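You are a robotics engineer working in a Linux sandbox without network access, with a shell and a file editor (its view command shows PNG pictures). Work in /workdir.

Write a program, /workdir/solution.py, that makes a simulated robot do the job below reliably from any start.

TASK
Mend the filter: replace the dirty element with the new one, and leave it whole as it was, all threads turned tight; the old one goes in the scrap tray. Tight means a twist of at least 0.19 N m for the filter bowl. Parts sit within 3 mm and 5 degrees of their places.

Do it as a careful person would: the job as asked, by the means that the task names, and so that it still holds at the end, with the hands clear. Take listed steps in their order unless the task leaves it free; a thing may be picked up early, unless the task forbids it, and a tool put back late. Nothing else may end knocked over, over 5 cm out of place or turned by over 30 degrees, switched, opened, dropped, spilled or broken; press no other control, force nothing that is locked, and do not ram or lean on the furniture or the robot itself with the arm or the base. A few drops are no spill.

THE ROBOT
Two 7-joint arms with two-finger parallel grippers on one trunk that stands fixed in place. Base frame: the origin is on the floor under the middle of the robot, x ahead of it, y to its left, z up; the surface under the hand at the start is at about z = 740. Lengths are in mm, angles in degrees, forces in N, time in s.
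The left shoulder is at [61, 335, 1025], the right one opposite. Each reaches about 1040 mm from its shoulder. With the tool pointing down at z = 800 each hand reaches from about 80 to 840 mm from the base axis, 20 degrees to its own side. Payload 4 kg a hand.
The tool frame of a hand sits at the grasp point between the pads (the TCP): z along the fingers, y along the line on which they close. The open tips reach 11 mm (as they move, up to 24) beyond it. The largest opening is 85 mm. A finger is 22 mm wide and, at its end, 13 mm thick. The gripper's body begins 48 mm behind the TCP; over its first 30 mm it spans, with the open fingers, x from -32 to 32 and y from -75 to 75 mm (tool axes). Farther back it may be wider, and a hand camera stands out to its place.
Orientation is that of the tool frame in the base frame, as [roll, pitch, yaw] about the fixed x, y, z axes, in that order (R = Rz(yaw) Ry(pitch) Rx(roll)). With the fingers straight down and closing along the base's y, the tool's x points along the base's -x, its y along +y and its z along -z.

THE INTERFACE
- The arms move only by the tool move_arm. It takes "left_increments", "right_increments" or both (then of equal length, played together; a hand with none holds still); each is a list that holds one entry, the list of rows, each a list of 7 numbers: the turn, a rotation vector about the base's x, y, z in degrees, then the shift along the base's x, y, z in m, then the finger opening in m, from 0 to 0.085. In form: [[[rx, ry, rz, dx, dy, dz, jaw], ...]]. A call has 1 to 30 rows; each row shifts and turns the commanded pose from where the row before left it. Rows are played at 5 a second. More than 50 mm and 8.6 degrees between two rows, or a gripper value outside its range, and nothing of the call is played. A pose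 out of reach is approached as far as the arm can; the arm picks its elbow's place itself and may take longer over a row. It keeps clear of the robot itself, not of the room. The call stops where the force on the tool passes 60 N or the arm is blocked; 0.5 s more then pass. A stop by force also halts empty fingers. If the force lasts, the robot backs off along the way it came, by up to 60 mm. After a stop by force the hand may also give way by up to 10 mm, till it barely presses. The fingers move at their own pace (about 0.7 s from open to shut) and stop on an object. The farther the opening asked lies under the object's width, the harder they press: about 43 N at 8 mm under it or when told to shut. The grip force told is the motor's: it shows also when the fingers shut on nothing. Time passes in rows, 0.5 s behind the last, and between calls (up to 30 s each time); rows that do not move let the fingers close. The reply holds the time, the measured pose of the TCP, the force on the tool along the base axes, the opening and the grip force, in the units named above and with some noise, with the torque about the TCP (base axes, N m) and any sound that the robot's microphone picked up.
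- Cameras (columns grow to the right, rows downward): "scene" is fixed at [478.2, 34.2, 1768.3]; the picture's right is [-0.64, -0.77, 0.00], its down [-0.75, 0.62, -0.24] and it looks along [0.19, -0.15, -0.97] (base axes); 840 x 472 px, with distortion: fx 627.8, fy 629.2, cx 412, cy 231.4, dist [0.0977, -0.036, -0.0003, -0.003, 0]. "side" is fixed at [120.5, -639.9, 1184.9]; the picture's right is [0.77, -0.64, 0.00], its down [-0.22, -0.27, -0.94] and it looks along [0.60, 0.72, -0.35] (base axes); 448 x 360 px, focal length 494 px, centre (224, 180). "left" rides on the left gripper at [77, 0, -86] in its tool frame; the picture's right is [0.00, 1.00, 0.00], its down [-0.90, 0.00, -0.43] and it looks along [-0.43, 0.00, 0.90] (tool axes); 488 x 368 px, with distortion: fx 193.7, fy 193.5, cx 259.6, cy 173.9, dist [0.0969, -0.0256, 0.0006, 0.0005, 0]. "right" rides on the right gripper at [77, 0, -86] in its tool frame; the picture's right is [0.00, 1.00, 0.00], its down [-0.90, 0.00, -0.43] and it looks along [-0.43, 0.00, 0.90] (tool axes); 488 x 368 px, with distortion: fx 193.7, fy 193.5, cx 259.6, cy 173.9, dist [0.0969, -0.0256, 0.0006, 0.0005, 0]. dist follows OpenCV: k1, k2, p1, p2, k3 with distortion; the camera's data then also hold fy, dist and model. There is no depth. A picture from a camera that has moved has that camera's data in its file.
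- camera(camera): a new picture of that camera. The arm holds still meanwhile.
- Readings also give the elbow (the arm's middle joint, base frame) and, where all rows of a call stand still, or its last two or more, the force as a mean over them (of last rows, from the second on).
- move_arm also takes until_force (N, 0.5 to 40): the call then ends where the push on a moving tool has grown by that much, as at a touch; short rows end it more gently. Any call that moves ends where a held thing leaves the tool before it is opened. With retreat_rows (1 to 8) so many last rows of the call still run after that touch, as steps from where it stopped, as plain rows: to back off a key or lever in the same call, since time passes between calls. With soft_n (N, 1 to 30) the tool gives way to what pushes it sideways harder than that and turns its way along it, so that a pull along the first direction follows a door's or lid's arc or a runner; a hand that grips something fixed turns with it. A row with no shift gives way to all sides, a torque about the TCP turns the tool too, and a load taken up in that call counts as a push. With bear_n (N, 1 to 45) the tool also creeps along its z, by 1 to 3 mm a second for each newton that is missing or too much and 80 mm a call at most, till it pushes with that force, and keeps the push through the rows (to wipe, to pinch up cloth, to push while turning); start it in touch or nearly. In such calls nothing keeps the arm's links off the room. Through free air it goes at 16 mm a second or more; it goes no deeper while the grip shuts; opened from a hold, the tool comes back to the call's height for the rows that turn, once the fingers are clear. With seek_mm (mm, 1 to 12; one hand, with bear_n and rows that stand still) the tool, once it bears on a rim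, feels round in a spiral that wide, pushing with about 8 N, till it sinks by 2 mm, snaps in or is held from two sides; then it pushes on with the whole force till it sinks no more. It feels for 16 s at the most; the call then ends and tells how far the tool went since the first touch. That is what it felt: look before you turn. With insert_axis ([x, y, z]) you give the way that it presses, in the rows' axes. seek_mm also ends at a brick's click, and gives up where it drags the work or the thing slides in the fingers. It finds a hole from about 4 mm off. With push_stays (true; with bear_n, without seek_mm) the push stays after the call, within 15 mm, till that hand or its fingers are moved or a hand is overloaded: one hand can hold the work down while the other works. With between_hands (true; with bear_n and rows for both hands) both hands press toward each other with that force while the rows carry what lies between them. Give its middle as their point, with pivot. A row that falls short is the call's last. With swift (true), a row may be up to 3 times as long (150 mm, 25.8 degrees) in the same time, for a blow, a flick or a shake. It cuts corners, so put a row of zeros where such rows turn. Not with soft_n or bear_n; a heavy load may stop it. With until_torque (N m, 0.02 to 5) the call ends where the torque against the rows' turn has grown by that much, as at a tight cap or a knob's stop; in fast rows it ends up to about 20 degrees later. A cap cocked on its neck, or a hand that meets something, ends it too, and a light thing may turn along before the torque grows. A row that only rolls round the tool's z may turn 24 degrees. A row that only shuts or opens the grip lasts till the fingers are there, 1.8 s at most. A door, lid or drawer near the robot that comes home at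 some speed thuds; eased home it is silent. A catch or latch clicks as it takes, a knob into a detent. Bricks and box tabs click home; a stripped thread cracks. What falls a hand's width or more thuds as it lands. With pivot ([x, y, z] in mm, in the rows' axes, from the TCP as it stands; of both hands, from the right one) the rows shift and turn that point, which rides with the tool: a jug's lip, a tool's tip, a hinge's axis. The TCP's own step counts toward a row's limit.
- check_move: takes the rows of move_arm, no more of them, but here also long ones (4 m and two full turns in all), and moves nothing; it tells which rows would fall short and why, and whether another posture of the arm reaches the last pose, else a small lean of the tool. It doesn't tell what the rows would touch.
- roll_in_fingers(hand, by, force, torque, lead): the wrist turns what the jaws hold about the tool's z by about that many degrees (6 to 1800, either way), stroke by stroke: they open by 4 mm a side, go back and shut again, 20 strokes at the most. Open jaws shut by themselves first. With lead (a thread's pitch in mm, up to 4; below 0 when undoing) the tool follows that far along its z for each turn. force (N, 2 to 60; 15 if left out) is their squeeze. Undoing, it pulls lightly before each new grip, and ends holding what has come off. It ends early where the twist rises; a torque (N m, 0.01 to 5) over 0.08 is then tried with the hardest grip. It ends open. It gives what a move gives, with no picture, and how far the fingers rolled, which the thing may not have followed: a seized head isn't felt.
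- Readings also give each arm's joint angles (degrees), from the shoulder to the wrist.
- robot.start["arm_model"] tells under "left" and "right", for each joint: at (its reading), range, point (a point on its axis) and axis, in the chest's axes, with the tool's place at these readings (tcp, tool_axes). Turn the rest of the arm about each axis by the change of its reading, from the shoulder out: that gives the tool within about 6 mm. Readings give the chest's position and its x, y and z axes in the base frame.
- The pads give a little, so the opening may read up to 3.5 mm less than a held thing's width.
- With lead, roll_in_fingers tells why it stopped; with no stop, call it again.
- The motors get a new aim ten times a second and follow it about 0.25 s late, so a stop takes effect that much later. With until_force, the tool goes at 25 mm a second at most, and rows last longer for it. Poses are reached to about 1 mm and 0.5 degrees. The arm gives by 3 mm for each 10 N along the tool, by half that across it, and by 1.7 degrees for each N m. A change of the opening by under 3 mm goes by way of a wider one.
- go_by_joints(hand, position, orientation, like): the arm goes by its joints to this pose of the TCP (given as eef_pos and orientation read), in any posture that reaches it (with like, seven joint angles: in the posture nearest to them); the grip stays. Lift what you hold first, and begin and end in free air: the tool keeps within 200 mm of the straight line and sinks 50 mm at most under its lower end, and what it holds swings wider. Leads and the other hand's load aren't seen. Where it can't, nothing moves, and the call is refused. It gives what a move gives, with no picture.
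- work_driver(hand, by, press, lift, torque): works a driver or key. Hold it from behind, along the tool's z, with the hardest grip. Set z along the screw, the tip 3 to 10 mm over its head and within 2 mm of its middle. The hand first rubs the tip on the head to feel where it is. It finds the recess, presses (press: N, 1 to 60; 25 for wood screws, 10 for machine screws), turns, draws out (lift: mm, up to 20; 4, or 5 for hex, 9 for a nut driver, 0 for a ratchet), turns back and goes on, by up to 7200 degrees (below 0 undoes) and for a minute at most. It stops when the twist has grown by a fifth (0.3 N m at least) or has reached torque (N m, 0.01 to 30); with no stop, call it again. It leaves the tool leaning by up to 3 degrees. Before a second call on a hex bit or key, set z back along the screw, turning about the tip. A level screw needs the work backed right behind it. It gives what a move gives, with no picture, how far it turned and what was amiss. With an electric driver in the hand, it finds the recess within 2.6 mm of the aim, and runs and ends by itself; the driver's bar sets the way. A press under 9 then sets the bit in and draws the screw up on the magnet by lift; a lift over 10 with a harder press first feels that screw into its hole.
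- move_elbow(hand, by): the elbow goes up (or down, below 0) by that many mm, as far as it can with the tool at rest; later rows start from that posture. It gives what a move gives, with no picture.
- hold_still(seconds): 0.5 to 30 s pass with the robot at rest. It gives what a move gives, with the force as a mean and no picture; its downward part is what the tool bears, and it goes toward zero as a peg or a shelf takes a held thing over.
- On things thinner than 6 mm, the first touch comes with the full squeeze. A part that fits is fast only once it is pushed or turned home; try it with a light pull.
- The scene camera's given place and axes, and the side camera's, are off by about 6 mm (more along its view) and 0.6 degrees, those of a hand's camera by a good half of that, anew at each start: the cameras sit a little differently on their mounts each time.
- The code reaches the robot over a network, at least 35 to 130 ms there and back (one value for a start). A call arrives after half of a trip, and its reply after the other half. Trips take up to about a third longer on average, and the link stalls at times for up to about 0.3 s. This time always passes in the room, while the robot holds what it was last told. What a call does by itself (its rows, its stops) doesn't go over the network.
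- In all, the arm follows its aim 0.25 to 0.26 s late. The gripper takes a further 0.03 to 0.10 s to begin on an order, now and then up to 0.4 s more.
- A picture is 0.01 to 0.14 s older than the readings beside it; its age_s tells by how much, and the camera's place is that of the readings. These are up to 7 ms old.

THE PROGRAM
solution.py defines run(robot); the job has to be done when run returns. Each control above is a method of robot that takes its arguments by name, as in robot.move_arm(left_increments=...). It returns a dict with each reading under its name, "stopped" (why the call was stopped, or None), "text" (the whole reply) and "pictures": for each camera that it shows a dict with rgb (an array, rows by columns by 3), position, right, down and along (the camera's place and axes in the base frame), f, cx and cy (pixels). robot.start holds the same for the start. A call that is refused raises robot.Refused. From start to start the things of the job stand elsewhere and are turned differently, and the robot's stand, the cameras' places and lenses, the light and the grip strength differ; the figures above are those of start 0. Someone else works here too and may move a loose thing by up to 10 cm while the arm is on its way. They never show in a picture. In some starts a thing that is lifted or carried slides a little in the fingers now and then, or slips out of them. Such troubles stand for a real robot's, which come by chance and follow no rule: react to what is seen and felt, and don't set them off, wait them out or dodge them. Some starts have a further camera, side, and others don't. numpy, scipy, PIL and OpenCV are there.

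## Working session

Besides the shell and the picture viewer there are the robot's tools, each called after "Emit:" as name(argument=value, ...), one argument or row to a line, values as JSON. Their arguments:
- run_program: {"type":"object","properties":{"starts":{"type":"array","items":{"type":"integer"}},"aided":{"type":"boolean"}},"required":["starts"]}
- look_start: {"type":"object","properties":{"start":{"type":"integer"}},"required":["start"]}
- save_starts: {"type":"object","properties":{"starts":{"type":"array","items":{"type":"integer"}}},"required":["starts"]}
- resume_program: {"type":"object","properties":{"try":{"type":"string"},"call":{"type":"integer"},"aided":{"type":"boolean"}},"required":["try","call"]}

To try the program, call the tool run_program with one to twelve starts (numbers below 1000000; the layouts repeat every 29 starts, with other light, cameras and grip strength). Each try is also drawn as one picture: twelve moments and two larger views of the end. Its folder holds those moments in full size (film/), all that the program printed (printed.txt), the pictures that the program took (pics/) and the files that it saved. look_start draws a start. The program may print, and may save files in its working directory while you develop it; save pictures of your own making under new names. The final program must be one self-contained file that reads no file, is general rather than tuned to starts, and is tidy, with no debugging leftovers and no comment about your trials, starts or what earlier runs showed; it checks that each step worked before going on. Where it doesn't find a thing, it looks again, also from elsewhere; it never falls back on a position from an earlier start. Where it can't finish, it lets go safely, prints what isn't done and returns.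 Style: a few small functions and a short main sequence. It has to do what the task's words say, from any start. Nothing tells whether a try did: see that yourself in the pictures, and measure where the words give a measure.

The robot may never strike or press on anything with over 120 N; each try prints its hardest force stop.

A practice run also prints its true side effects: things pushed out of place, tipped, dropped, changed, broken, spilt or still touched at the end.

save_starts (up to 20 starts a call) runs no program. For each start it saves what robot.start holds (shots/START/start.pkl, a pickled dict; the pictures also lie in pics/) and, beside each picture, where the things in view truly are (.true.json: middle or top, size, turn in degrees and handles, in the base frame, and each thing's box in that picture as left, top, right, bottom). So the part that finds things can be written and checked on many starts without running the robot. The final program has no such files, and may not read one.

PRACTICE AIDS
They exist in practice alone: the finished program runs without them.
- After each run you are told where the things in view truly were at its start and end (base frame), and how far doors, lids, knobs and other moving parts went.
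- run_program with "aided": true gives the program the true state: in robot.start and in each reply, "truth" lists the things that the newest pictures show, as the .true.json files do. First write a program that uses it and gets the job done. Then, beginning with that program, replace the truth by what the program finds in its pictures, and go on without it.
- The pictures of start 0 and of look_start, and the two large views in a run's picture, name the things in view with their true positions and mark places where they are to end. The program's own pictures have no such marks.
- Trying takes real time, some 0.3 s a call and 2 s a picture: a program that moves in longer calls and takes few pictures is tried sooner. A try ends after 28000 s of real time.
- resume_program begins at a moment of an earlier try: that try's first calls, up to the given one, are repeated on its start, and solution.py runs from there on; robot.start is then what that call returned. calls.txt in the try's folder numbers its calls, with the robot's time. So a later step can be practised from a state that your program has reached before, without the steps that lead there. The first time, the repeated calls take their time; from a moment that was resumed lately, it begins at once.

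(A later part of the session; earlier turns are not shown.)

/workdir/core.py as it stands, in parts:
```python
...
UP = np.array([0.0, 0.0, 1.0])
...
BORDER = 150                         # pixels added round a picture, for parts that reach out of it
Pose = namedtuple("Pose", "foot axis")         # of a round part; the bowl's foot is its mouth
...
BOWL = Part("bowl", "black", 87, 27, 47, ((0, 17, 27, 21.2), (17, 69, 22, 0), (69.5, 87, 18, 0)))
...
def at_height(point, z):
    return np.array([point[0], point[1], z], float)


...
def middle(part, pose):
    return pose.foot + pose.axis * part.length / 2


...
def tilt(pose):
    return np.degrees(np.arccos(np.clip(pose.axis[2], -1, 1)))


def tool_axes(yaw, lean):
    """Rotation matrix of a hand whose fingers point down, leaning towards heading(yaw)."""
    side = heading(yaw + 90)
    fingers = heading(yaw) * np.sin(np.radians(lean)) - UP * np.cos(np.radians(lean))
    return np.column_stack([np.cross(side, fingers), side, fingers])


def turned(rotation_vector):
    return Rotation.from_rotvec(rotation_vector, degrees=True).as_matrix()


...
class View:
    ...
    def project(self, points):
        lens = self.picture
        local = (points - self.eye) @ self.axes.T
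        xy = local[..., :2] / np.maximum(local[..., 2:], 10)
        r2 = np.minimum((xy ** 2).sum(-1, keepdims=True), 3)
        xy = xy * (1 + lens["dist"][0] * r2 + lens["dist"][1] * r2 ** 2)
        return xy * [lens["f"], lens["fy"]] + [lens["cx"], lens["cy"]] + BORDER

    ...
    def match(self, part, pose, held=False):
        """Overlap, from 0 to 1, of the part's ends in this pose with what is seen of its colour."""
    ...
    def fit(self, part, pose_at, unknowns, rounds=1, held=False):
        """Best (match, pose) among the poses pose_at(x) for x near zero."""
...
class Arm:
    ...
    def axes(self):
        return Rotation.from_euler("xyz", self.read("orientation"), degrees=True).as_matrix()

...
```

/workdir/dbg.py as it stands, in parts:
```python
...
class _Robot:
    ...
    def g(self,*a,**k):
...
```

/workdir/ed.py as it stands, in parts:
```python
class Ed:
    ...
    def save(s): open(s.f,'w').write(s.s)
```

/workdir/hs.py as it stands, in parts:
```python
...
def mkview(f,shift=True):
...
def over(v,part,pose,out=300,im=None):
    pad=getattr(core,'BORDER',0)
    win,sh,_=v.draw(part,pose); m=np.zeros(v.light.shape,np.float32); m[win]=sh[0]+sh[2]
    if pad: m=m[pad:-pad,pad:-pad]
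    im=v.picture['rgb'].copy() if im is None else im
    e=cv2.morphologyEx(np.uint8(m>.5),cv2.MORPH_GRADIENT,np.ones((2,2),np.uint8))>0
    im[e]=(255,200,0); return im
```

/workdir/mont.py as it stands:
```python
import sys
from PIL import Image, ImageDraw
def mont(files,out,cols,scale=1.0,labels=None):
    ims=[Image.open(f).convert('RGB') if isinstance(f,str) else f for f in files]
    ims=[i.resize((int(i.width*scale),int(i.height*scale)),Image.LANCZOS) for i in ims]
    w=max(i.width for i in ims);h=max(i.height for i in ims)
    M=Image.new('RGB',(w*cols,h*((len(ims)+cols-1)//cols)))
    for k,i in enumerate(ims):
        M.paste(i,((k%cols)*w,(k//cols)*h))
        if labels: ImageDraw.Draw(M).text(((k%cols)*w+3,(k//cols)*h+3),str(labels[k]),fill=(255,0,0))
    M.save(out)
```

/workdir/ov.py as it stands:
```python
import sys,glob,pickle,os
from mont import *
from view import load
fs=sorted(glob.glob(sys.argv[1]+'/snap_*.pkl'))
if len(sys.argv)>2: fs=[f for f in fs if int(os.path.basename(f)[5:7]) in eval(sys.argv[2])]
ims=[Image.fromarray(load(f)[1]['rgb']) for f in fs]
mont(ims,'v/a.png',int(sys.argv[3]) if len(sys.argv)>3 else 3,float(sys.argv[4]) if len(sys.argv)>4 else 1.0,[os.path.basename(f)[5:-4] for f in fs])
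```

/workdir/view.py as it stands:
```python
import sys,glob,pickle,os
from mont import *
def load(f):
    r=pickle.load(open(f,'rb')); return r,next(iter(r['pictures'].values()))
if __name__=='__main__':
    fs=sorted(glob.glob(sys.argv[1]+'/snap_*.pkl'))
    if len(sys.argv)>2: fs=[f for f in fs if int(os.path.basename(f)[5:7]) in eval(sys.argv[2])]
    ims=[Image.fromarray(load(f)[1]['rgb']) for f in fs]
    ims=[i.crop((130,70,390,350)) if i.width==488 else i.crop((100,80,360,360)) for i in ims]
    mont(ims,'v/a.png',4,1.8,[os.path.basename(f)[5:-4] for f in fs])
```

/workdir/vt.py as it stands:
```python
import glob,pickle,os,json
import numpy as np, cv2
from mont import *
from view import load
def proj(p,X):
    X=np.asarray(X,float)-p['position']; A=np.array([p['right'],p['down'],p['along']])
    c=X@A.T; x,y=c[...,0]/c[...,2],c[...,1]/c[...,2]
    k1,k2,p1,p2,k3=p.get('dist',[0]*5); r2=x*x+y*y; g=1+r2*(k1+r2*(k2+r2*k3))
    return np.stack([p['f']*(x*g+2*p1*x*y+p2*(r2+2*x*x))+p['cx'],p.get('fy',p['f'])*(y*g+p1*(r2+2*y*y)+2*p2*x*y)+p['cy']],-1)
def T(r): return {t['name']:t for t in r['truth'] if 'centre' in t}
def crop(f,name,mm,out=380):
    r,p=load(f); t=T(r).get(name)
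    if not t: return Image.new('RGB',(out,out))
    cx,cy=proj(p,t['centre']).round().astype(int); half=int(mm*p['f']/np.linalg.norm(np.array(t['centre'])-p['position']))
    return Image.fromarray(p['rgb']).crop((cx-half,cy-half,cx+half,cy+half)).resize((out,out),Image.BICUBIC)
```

```bash
cd /workdir && awk '/SABOTAGE new/{f=1} f' runs/017_start1/log.txt | head -32 | cut -c1-165; echo; awk '/SABOTAGE new/{f=1} f' runs/017_start8/log.txt | head -28 | cut -c1-175
```

```text
!! SABOTAGE new 0 10
#91 r t=188.2 n=10 p=[635.2,-41.1,879.0] F=[1.2,-0.1,1.0] Mz=-0.01 w=0.0 j=[50,40,81,66] el=-271 
!! TROUBLE put the part slipped out of the fingers
#92 r t=189.6 n=2 p=[635.2,-41.1,879.1] F=[0.8,-0.8,-0.5] Mz=0.02 w=55.2 j=[50,40,81,66] el=-269 
#93 r t=190.6 n=2 p=[634.7,-40.4,899.0] F=[0.7,-0.6,0.6] Mz=0.04 w=55.2 j=[49,40,83,67] el=-266 
#94 r t=192.0 n=2 p=[634.7,-40.5,899.1] F=[-0.4,0.2,-0.3] Mz=0.02 w=85.3 j=[49,40,83,67] el=-266 
#95 pic 13 right
  > spot  new element  170 -> None  s=0.04 TRUE [ 565. -296.  756.] t90 cpu 0.6
#96 r t=197.0 n=14 p=[268.6,-269.1,1078.7] F=[-0.2,0.3,-0.5] Mz=-0.01 w=85.3 j=[111,-14,84,112] el=-223 
#97 pic 14 scene
  > spot  new element  420 -> [548.7 -291.8 755.5 t90 h-9]  s=0.80 TRUE [ 565. -296.  756.] t90 err [14.3 -0.9 -0.5] cpu 1.3
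  > find new element -> [548.7 -291.8 755.5 t90 h-9]  cpu 1.5
  > find new element -> [548.7 -291.8 755.5 t90 h-9]  cpu 0.0
  > free_place new element -> [545.9 -259.3 740.0 t0 h0]  cpu 0.0
  > plan new element [548.7 -291.8 755.5 t90 h-9]   -> (left [-34.4 0.0 36.6 t125 h0] <561 -294 766 y-9 l35> [545.9 -259.3 740.0 t0 h0])  cpu 0.7
#98 l t=202.4 n=19 p=[467.3,-117.7,956.1] F=[-0.2,-0.1,-0.4] Mz=-0.02 w=85.2 j=[69,58,82,75] el=148 SHORT
#99 l t=205.3 n=11 p=[451.0,151.7,957.0] F=[0.0,-0.3,-0.6] Mz=-0.02 w=85.2 j=[95,37,72,103] el=413 
#100 l t=207.1 n=6 p=[452.7,152.8,957.3] F=[0.7,-0.8,0.4] Mz=-0.03 w=85.2 j=[95,42,76,126] el=429 
#101 elbow t=209.9 p=[452.7, 152.8, 957.6] el=[219.4, 304.9, 1411.9] j=[12, 23, -17, 96, 7, 62, 159] None
#102 l t=212.7 n=14 p=[550.9,-248.9,904.0] F=[0.0,-0.6,-0.3] Mz=0.0 w=85.2 j=[52,31,55,116] el=37 SHORT
!! TROUBLE shift the hand cannot get there
#103 l t=213.7 n=2 p=[550.4,-248.6,904.4] F=[-0.7,0.0,0.4] Mz=-0.01 w=85.2 j=[53,31,55,116] el=41 
#104 l t=214.7 n=2 p=[550.4,-248.6,904.3] F=[0.1,0.5,0.0] Mz=0.0 w=85.2 j=[53,31,55,116] el=40 
#105 pic 15 left
  > spot  new element  170 -> [595.2 -301.5 755.5 t90 h170]  s=0.86 TRUE [ 565. -296.  756.] t90 err [-0.3 -0.3 -0.5] cpu 1.1
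  > find new element -> [595.2 -301.5 755.5 t90 h170]  cpu 0.0
  > find new element -> [595.2 -301.5 755.5 t90 h170]  cpu 0.0
  > free_place new element -> [545.9 -259.3 740.0 t0 h0]  cpu 0.0
  > plan new element [595.2 -301.5 755.5 t90 h170]   -> (left [-34.4 0.0 36.6 t125 h0] <547 -293 766 y-10 l35> [545.9 -259.3 740.0 t0 h0])  cpu 0.7
#106 l t=217.5 n=4 p=[550.4,-248.6,904.3] F=[0.7,0.4,0.2] Mz=-0.02 w=85.2 j=[53,31,55,116] el=40 SHORT
#107 l t=221.4 n=16 p=[450.2,148.5,906.9] F=[-0.3,1.3,-0.4] Mz=-0.03 w=85.2 j=[102,10,53,155] el=303 
#108 l t=222.6 n=3 p=[450.2,148.4,906.7] F=[0.1,0.1,-0.7] Mz=-0.01 w=85.2 j=[102,10,53,155] el=303 

!! SABOTAGE new 0 11
#104 l t=211.0 n=11 p=[537.6,59.3,881.4] F=[-1.2,0.3,-0.2] Mz=-0.01 w=0.1 j=[92,-16,43,158] el=116 
!! TROUBLE put the part slipped out of the fingers
#105 l t=212.7 n=2 p=[537.6,59.3,881.4] F=[-0.4,0.5,-0.4] Mz=0.02 w=55.1 j=[92,-16,43,158] el=116 
#106 l t=213.7 n=2 p=[537.4,59.4,901.4] F=[0.9,-0.6,0.6] Mz=-0.03 w=55.1 j=[91,-14,45,157] el=124 
#107 l t=214.9 n=2 p=[537.5,59.4,901.3] F=[-0.8,-0.6,-0.1] Mz=0.01 w=85.4 j=[91,-14,45,157] el=124 
#108 pic 12 left
  > spot  new element  170 -> [625.2 -47.7 755.5 t90 h-158]  s=0.86 TRUE [597. -58. 756.] t90 err [-0.4 -1.5 -0.5] cpu 0.7
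  > find new element -> [625.2 -47.7 755.5 t90 h-158]  cpu 0.0
  > find new element -> [625.2 -47.7 755.5 t90 h-158]  cpu 0.0
  > free_place new element -> [431.4 -30.1 740.0 t0 h0]  cpu 0.0
  > plan new element [625.2 -47.7 755.5 t90 h-158]   -> (left [21.0 0.0 48.9 t150 h180] <576 -68 762 y202 l-60> [431.4 -30.1 740.0 t0 h0])  cpu 0.7
#109 l t=218.4 n=7 p=[450.8,149.7,902.5] F=[0.6,0.6,0.1] Mz=0.01 w=85.4 j=[101,-17,55,170] el=180 
#110 l t=224.9 n=29 p=[450.8,149.4,902.7] F=[0.9,-0.1,-0.4] Mz=0.01 w=85.4 j=[101,-48,74,0] el=38 
#111 elbow t=227.7 p=[450.7, 149.5, 902.8] el=[209.1, 211.3, 1401.8] j=[-146, -26, -162, 102, -10, 53, -35] None
#112 l t=230.3 n=10 p=[578.5,-68.8,899.7] F=[0.4,0.1,0.8] Mz=-0.02 w=85.4 j=[78,9,40,-89] el=-63 
#113 l t=231.9 n=5 p=[574.9,-67.8,846.3] F=[0.5,-0.5,0.6] Mz=0.0 w=85.4 j=[79,7,37,-92] el=-75 
#114 pic 13 left
  > spot  new element  170 -> [626.7 -46.4 755.5 t90 h-158]  s=0.83 TRUE [597. -58. 756.] t90 err [ 1.1 -0.2 -0.5] cpu 1.1
  > plan new element [626.7 -46.4 755.5 t90 h-158]   -> (left [21.0 0.0 48.9 t150 h180] <578 -66 762 y202 l-60> [431.4 -30.1 740.0 t0 h0])  cpu 0.4
#115 l t=234.8 n=3 p=[576.8,-67.5,847.3] F=[-0.3,-0.2,-0.6] Mz=-0.02 w=49.3 j=[78,7,37,-92] el=-77 
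#116 l t=236.6 n=22 p=[576.5,-66.0,831.3] F=[1.0,0.2,0.8] Mz=-0.05 w=49.3 j=[79,8,36,-94] el=-78 stopped in row 6 (left hand): the force on the tool changed by as much as w
!! TROUBLE pick the fingers met something above the new element
#117 l t=237.8 n=2 p=[577.6,-65.8,831.5] F=[0.6,0.7,0.1] Mz=0.02 w=73.1 j=[79,8,36,-94] el=-78 
#118 l t=239.2 n=4 p=[574.8,-65.1,899.9] F=[0.0,0.1,-0.1] Mz=-0.02 w=73.1 j=[79,8,39,-89] el=-64 
#119 l t=240.4 n=2 p=[574.8,-65.2,899.2] F=[-0.6,0.7,0.5] Mz=0.0 w=85.1 j=[79,8,39,-89] el=-61 
#120 pic 14 left
  > spot  new element  170 -> [625.8 -46.1 755.5 t90 h-157]  s=0.82 TRUE [597. -58. 756.] t90 err [ 0.2 -0.1 -0.5] cpu 0.9
```

```bash
cd /workdir && python3 - <<'E'
from vt import *
r=pickle.load(open('shots/0/start.pkl','rb'))
print([j['range'] for j in r['arm_model']['left']['joints']] if 'joints' in r['arm_model']['left'] else r['arm_model']['left'])
for run in sorted(glob.glob('runs/01[67]*')):
    out=[]
    for f in sorted(glob.glob(run+'/snap*')):
        r,p=load(f); rep=r['state']['reply']
        if rep:
            s=next(iter(r['pictures'])); j=rep[s+'_joint angles']
            if abs(j[2])>75 or j[1]<5: out.append(f"{os.path.basename(f)[5:9]}{[round(v) for v in j[:3]]}")
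    print(run[5:],len(out),*out[:4])
E
awk '/SABOTAGE dirty/{f=1} /SABOTAGE new/{f=0} f' runs/017_start8/log.txt | grep -E "^#|plan" | cut -c1-150 | sed -n 6,20p
```

```text
{'at': [7.53, 17.89, -28.49, 75.01, 8.43, 89.16, 145.04], 'range': [[-175.0, 175.0], [-126.0, 126.0], [-175.0, 175.0], [2.0, 145.0], [-175.0, 175.0], [-117.0, 117.0], [-175.0, 175.0]], 'point': [[60.0, 330.0, -128.4], [60.7, 335.3, 0.0], [125.6, 333.2, 200.2], [186.1, 319.5, 401.3], [353.3, 194.9, 399.2], [440.0, 134.1, 397.6], [439.9, 133.9, 230.2]], 'axis': [[0.0, 0.0, -1.0], [0.1311, 0.9914, 0.0], [0.3046, -0.0403, 0.9516], [0.5652, 0.8119, -0.1465], [0.8194, -0.5731, -0.0147], [0.5731, 0.8195, 0.0], [-0.0001, 0.0001, -1.0]], 'slides': [False, False, False, False, False, False, False], 'tcp': [439.8, 133.9, 88.1], 'tool_axes': [[-1.0, 0.0002, 0.0001], [0.0002, 1.0, 0.0001], [-0.0001, 0.0001, -1.0]]}
016_start11 0
016_start14 0
016_start23 0
016_start3 0
016_start4 0
016_start5 0
017_start0 20 03_r[-148, -68, -122] 04_r[-147, -67, -124] 05_r[-156, -63, -123] 06_r[-156, -64, -124]
017_start1 0
017_start2 11 30_r[-9, -13, -18] 36_r[-10, -13, -19] 42_r[-10, -13, -19] 48_r[-11, -13, -20]
017_start6 0
017_start7 13 17_r[-99, -57, -130] 18_r[-100, -53, -129] 19_r[-145, -51, -148] 20_r[-142, -53, -143]
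017_start8 32 03_l[-125, -48, -124] 04_l[-118, -66, -90] 05_l[-111, -69, -94] 06_l[-110, -71, -94]
  > plan new element [641.7 -48.0 740.0 t0 h0]   -> (left [10.9 0.0 40.6 t165 h180] <642 -48 782 y2 l15> [534.9 59.8 780.0 t0 h0])  cpu 0.5
#94 l t=193.6 n=12 p=[642.7,-44.9,896.0] F=[0.2,-1.0,-0.1] Mz=0.01 w=84.8 j=[55,-17,63,154] el=71 
#95 l t=195.3 n=5 p=[641.7,-46.5,844.5] F=[0.2,-0.2,0.8] Mz=-0.04 w=84.8 j=[59,-17,56,153] el=63 
#96 pic 10 left
  > plan new element [646.2 -58.1 740.0 t0 h0]   -> (left [10.9 0.0 40.6 t165 h180] <646 -58 782 y1 l15> [534.9 59.8 780.0 t0 h0])  cpu 0.2
#97 l t=197.7 n=3 p=[646.5,-56.4,841.5] F=[0.0,0.0,-0.3] Mz=0.02 w=48.7 j=[56,-17,58,153] el=61 
#98 l t=198.9 n=3 p=[645.9,-58.0,845.7] F=[0.2,-0.5,-0.3] Mz=-0.01 w=48.7 j=[55,-17,58,153] el=61 
#99 l t=202.7 n=16 p=[646.8,-58.8,782.7] F=[0.0,-0.8,-0.8] Mz=-0.02 w=48.7 j=[58,-19,52,153] el=46 
#100 l t=204.1 n=2 p=[647.0,-59.0,783.1] F=[0.4,0.8,0.4] Mz=-0.02 w=31.0 j=[58,-19,52,153] el=46 
#101 l t=205.2 n=2 p=[646.8,-58.0,789.0] F=[0.0,0.6,-0.2] Mz=0.01 w=31.0 j=[58,-19,52,153] el=51 
#102 l t=207.6 n=9 p=[647.7,-57.6,884.1] F=[-0.1,0.6,-0.8] Mz=0.02 w=31.0 j=[52,-16,63,152] el=70 
#103 pic 11 left
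```

```bash
cd /workdir && grep -E "spot  new" runs/017_start2/log.txt | sed -n 4,12p | cut -c1-120;  grep -B1 -E "spot  new" runs/017_start2/log.txt | grep pic | sed -n 4,12p | tr '\n' ' '; python3 ov.py runs/017_start2 "[20,21,22,23,24,25]" 3 1.0
```

```text
  > spot  new element  170 -> None  s=0.24 TRUE [661. -51. 757.] t95 cpu 1.3
  > spot  new element  420 -> None  s=0.51 TRUE [661. -51. 757.] t95 cpu 1.7
  > spot  new element  420 -> None  s=0.39 TRUE [661. -51. 757.] t95 cpu 1.3
  > spot  new element  420 -> None  s=0.39 TRUE [661. -51. 757.] t95 cpu 1.6
  > spot  new element  420 -> None  s=0.11 TRUE [661. -51. 757.] t95 cpu 0.4
  > spot  new element  420 -> None  s=0.51 TRUE [661. -51. 757.] t95 cpu 1.9
  > spot  new element  170 -> None  s=0.00 TRUE [661. -51. 757.] t95 cpu 0.2
  > spot  new element  420 -> None  s=0.51 TRUE [661. -51. 757.] t95 cpu 1.9
  > spot  new element  420 -> None  s=0.38 TRUE [661. -51. 757.] t95 cpu 1.2
#151 pic 24 left #153 pic 25 scene #155 pic 26 right #158 pic 27 left #161 pic 28 right #163 pic 29 scene #166 pic 30 right #167 pic 31 scene #169 pic 32 right 
```

```bash
cd /workdir && python3 - <<'E'
from hs import *
fs=sorted(glob.glob('runs/017_start2/snap_2[4-8]*'))
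ims=[crop(f,'new element',110,280) for f in fs]
mont(ims,'v/a.png',5,1,[os.path.basename(f)[5:-6] for f in fs])
E
```

```text
(no output)
```

View /workdir/v/a.png

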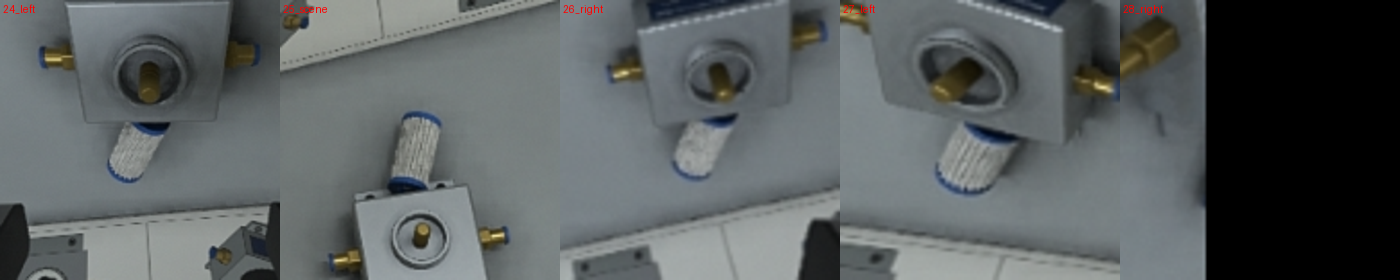

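```bash
cd /workdir && python3 - <<'E'
from hs import *
ims=[]
for f,z in (('runs/017_start2/snap_24_left_x.pkl',780),('runs/017_start2/snap_25_scene_x.pkl',760),('runs/017_start2/snap_25_scene_x.pkl',744)):
    r,v,arm,seat=mkview(f)
    st=np.arange(-100,100,.5); cells=at_height(seat,z)+np.stack(np.meshgrid(-st,-st,[0],indexing='ij'),-1)[:,:,0]
    im=cv2.remap(v.picture['rgb'],(v.project(cells)-BORDER).astype(np.float32),None,cv2.INTER_CUBIC)
    for k in range(0,400,40): im[k,::4]=(255,0,0); im[::4,k]=(255,0,0)
    ims.append(Image.fromarray(im))
ims.append(Image.fromarray(v.picture['rgb']).resize((712,400)))
W=Image.new('RGB',(1912,400))
for i,m in enumerate(ims): W.paste(m,(400*i,0))
W.save('v/a.png')
E
```

```text
(no output)
```

View /workdir/v/a.png

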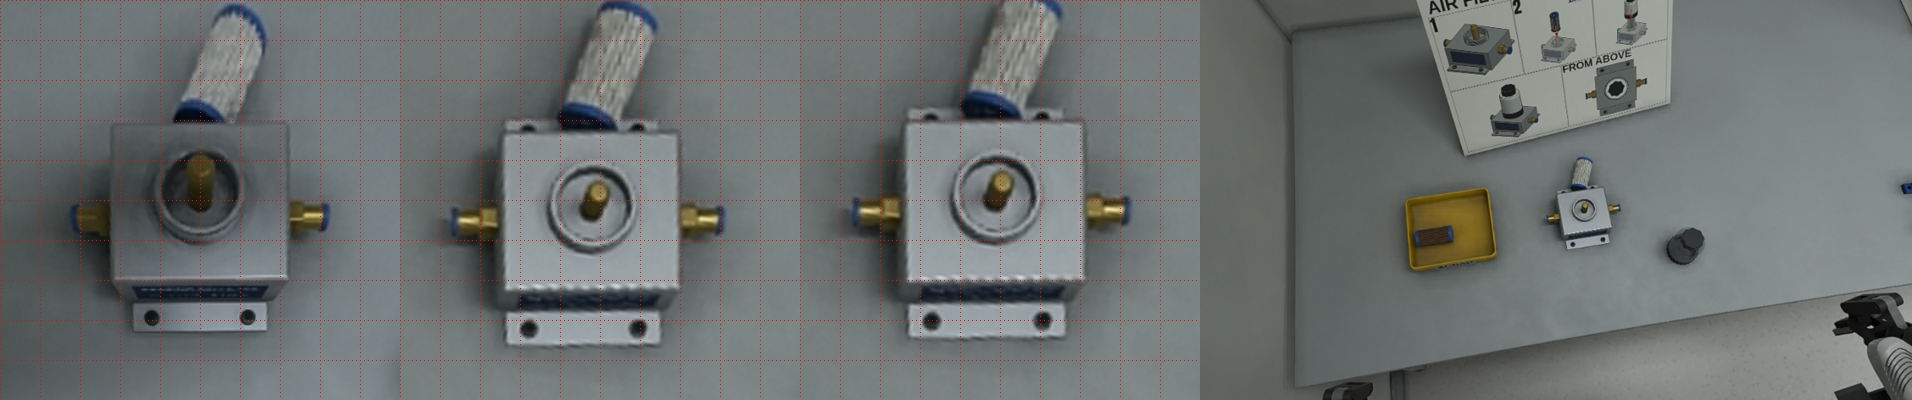

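```bash
cd /workdir && awk '/^#60 /{f=1} /^#112 /{f=0} f' runs/017_start2/log.txt | grep -E "^  > (spot|watch|plan)|!!| pic |stopped" | cut -c1-175; python3 ov.py runs/017_start2 "[5,9,10,11]" 4 0.8
```

```text
#62 pic 4 right
  > watch bowl ->  [583.2 -39.4 862.3 t1 h-31] depth 41.5 TRUE t0 err [-0.4  0.4  4.8] cpu 1.3
#63 r t=124.1 n=9 p=[502.2,-187.6,897.4] F=[0.3,-1.4,-0.8] Mz=0.03 w=0.0 j=[94,48,70,103] el=-445 stopped in row 8 (right hand): the held thing left the tool; the commanded 
!! TROUBLE put the part slipped out of the fingers
#67 pic 5 right
  > spot  bowl  170 -> [541.1 -156.8 767.0 t90 h-98]  s=0.84 TRUE [ 535. -199.  767.] t91 err [-0.1 -0.9  0. ] cpu 2.5
  > plan bowl [541.1 -156.8 767.0 t90 h-98]   -> (right [-42.6 0.0 20.9 t115 h0] <534 -204 768 y-278 l25> [493.5 -202.6 740.0 t0 h0])  cpu 0.3
#74 pic 6 right
  > spot  bowl  170 -> [541.7 -157.8 767.0 t90 h-98]  s=0.77 TRUE [ 535. -199.  767.] t91 err [ 1.  -1.9  0. ] cpu 2.8
  > plan bowl [541.7 -157.8 767.0 t90 h-98]   -> (right [-42.6 0.0 20.9 t115 h0] <535 -205 768 y-278 l25> [493.5 -202.6 740.0 t0 h0])  cpu 0.1
#80 pic 7 right
  > watch bowl ->  [541.0 -165.7 862.6 t61 h-98] depth 54.1 TRUE t93 err [ -1.1  -3.5 -17.4] cpu 0.7
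#82 pic 8 right
  > watch bowl ->  [492.9 -201.5 855.2 t1 h-86] depth 53.3 TRUE t32 err [ -1.1 -17.   -4.3] cpu 0.6
#83 r t=170.1 n=30 p=[494.1,-185.9,796.4] F=[0.1,0.6,-0.7] Mz=0.0 w=50.7 j=[84,21,67,-139] el=-104 stopped in row 30 (right hand): the force on the tool changed by as much as
#87 pic 9 right
  > spot  bowl  170 -> [496.4 -166.8 767.0 t90 h-93]  s=0.86 TRUE [ 493. -211.  767.] t91 err [1.  0.7 0. ] cpu 1.3
  > plan bowl [496.4 -166.8 767.0 t90 h-93]   -> (right [-42.6 0.0 20.9 t115 h0] <494 -214 768 y-273 l25> [493.5 -202.6 740.0 t0 h0])  cpu 0.2
#91 pic 10 right
  > spot  bowl  170 -> [495.8 -169.9 767.0 t90 h-93]  s=0.80 TRUE [ 493. -211.  767.] t91 err [ 0.4 -2.3  0. ] cpu 3.4
  > plan bowl [495.8 -169.9 767.0 t90 h-93]   -> (right [-42.6 0.0 20.9 t115 h0] <493 -217 768 y-273 l25> [493.5 -202.6 740.0 t0 h0])  cpu 0.1
#97 pic 11 right
  > watch bowl ->  [496.2 -168.6 904.7 t92 h-93] depth 47.9 TRUE t91 err [-0.3 -1.   1.9] cpu 0.7
#100 pic 12 right
!! TROUBLE watch the bowl is not seen in the fingers
#101 r t=208.3 n=30 p=[493.3,-201.9,789.5] F=[-0.1,-0.5,0.2] Mz=-0.01 w=50.6 j=[66,29,93,-144] el=-21 stopped in row 30 (right hand): the force on the tool changed by as much 
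#105 pic 13 right
  > spot  bowl  170 -> None  s=0.55 TRUE [ 494. -205.  783.] t0 cpu 1.7
#111 pic 14 scene
  > spot  bowl  420 -> [483.9 -196.0 740.0 t0 h0]  s=0.85 TRUE [ 494. -205.  783.] t0 err [-10.1   9.    0.5] cpu 3.0
  > plan bowl [483.9 -196.0 740.0 t0 h0]   -> (right [0.0 0.0 47.0 t180 h0] <484 -196 787 y-77 l-0> [493.5 -202.6 740.0 t0 h0])  cpu 0.3
```

View /workdir/v/a.png

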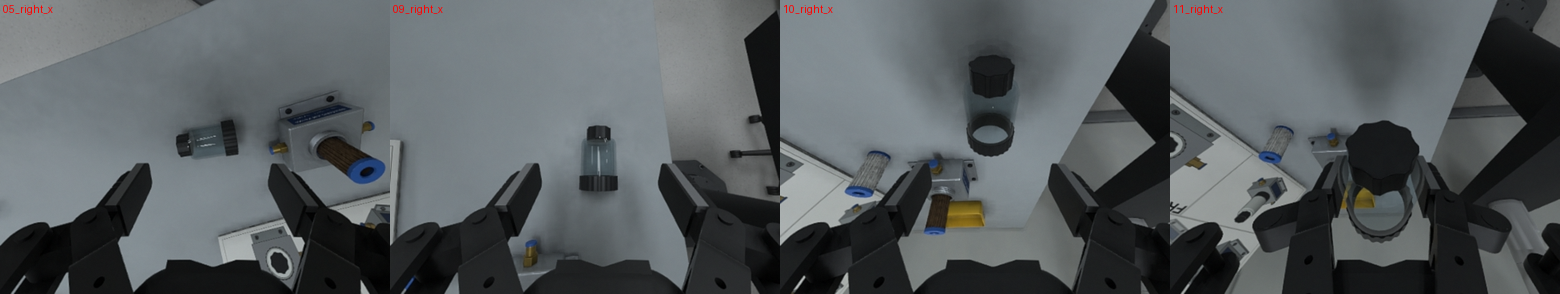

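```bash
cd /workdir && cat > t6.py <<'E'
from hs import *
ims=[];lab=[]
for n,ax in ((7,None),(8,None),(12,None),(11,None)):
    f=glob.glob(f'runs/017_start2/snap_{n:02d}*')[0]; r,v,arm,seat=mkview(f); t=T(r)['filter bowl']
    axis=arm.axes@(tool_axes(0,-65).T@UP); c=np.array(t['centre'])
    pose=Pose(c-43.5*axis,axis); s,q=v.fit(BOWL,lambda x:Pose(pose.foot+x[:3],turned(arm.axes[:,1]*x[3])@axis),4,2,True)
    print(n,t['tilt'],round(tilt(pose)),'%.2f'%v.match(BOWL,pose,True),'%.2f'%s,round(tilt(q)),(middle(BOWL,q)-c).round(1))
    im=over(v,BOWL,pose); u=v.unhidden[BORDER:-BORDER,BORDER:-BORDER]==0; im[u,0]=np.maximum(im[u,0],80)
    ims.append(Image.fromarray(im)); lab.append(str(n))
mont(ims,'v/a.png',4,.95,lab)
E
python3 t6.py
```

```text
7 93 90 0.77 0.85 94 [ 0.1 -0.9  2. ]
8 32 29 0.78 0.89 33 [1.1 0.5 2.4]
12 1 3 0.46 0.48 1 [1.2 1.1 0.5]
11 91 90 0.78 0.83 92 [ 0.5 -1.1  1.9]
```

View /workdir/v/a.png

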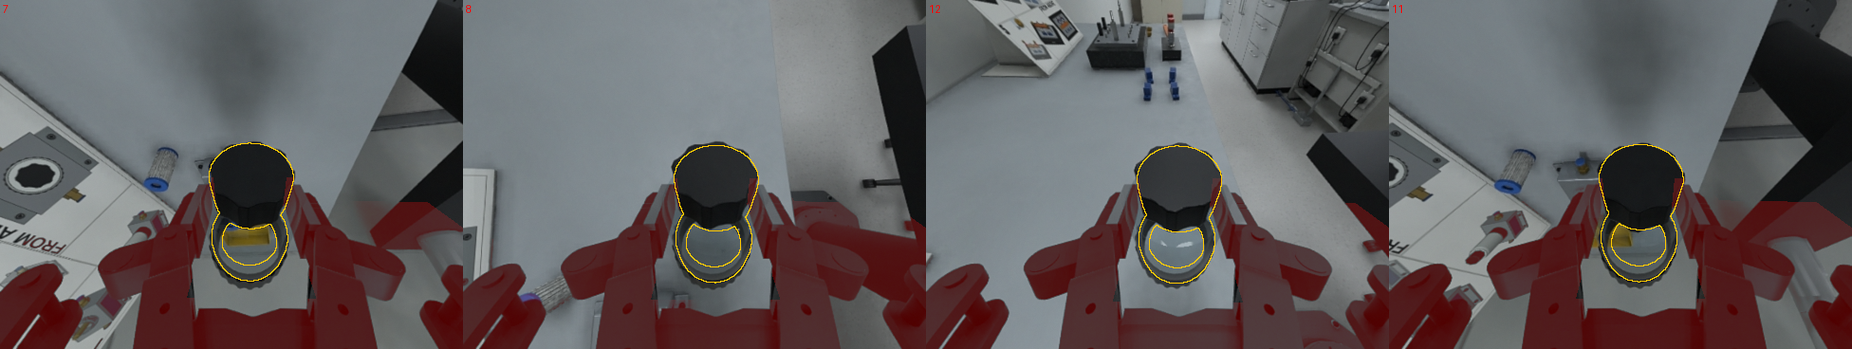

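```bash
cd /workdir && python3 - <<'E'
from hs import *
for run in ('runs/017_start2','runs/017_start0','runs/017_start8'):
  for side in ('right','left'):
    out=[]
    for f in sorted(glob.glob(run+f'/snap*{side}*'))[:22]:
        r,v,arm,seat=mkview(f); g=v.picture['rgb'].max(2)+1.; l=v.light[BORDER:-BORDER,BORDER:-BORDER]
        out.append(f"{int(os.path.basename(f)[5:7])}:{np.median(g/l):.0f}/{np.median(g[350:,230:280]):.0f}")
    print(run[5:],side,*out)
E
```

```text
017_start2 right 3:119/21 4:122/22 5:121/21 6:120/26 7:129/27 8:143/35 9:138/36 10:134/31 11:117/25 12:116/53 13:146/54 15:134/22 16:134/22 17:120/19 26:123/20 28:144/23 30:112/18 32:118/19 34:141/22 36:125/21 38:120/19 40:139/22
017_start2 left 2:126/24 18:131/27 19:132/23 20:129/28 21:119/20 22:113/19 23:126/19 24:116/18 27:111/21 33:110/21 39:118/23 45:116/23 51:115/22 57:110/21 63:105/20 69:116/23 75:107/20 81:110/21 87:109/21
017_start0 right 3:143/24 4:140/23 5:144/22 6:143/23 23:162/27 24:153/24 25:146/25 26:172/52 27:167/48 28:113/24 29:116/26 30:133/24 31:130/19 32:149/23 33:147/24 34:141/24 35:149/25 36:136/21 37:154/27 38:153/25
017_start0 left 2:133/27 7:126/25 8:130/24 9:115/24 11:134/22 12:133/19 13:118/20 14:117/24 15:116/24 16:120/22 17:143/44 18:153/50 19:117/29 20:118/24 21:131/26 22:135/30
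017_start8 right 2:122/21
017_start8 left 3:122/26 4:122/19 5:127/20 6:129/22 7:127/27 8:117/22 9:104/23 10:113/20 11:118/17 12:127/22 13:127/30 14:132/32 15:113/26 16:117/28 17:127/30 18:123/30 19:126/30 20:131/32 21:143/35 22:121/29 23:134/32 24:129/31
```

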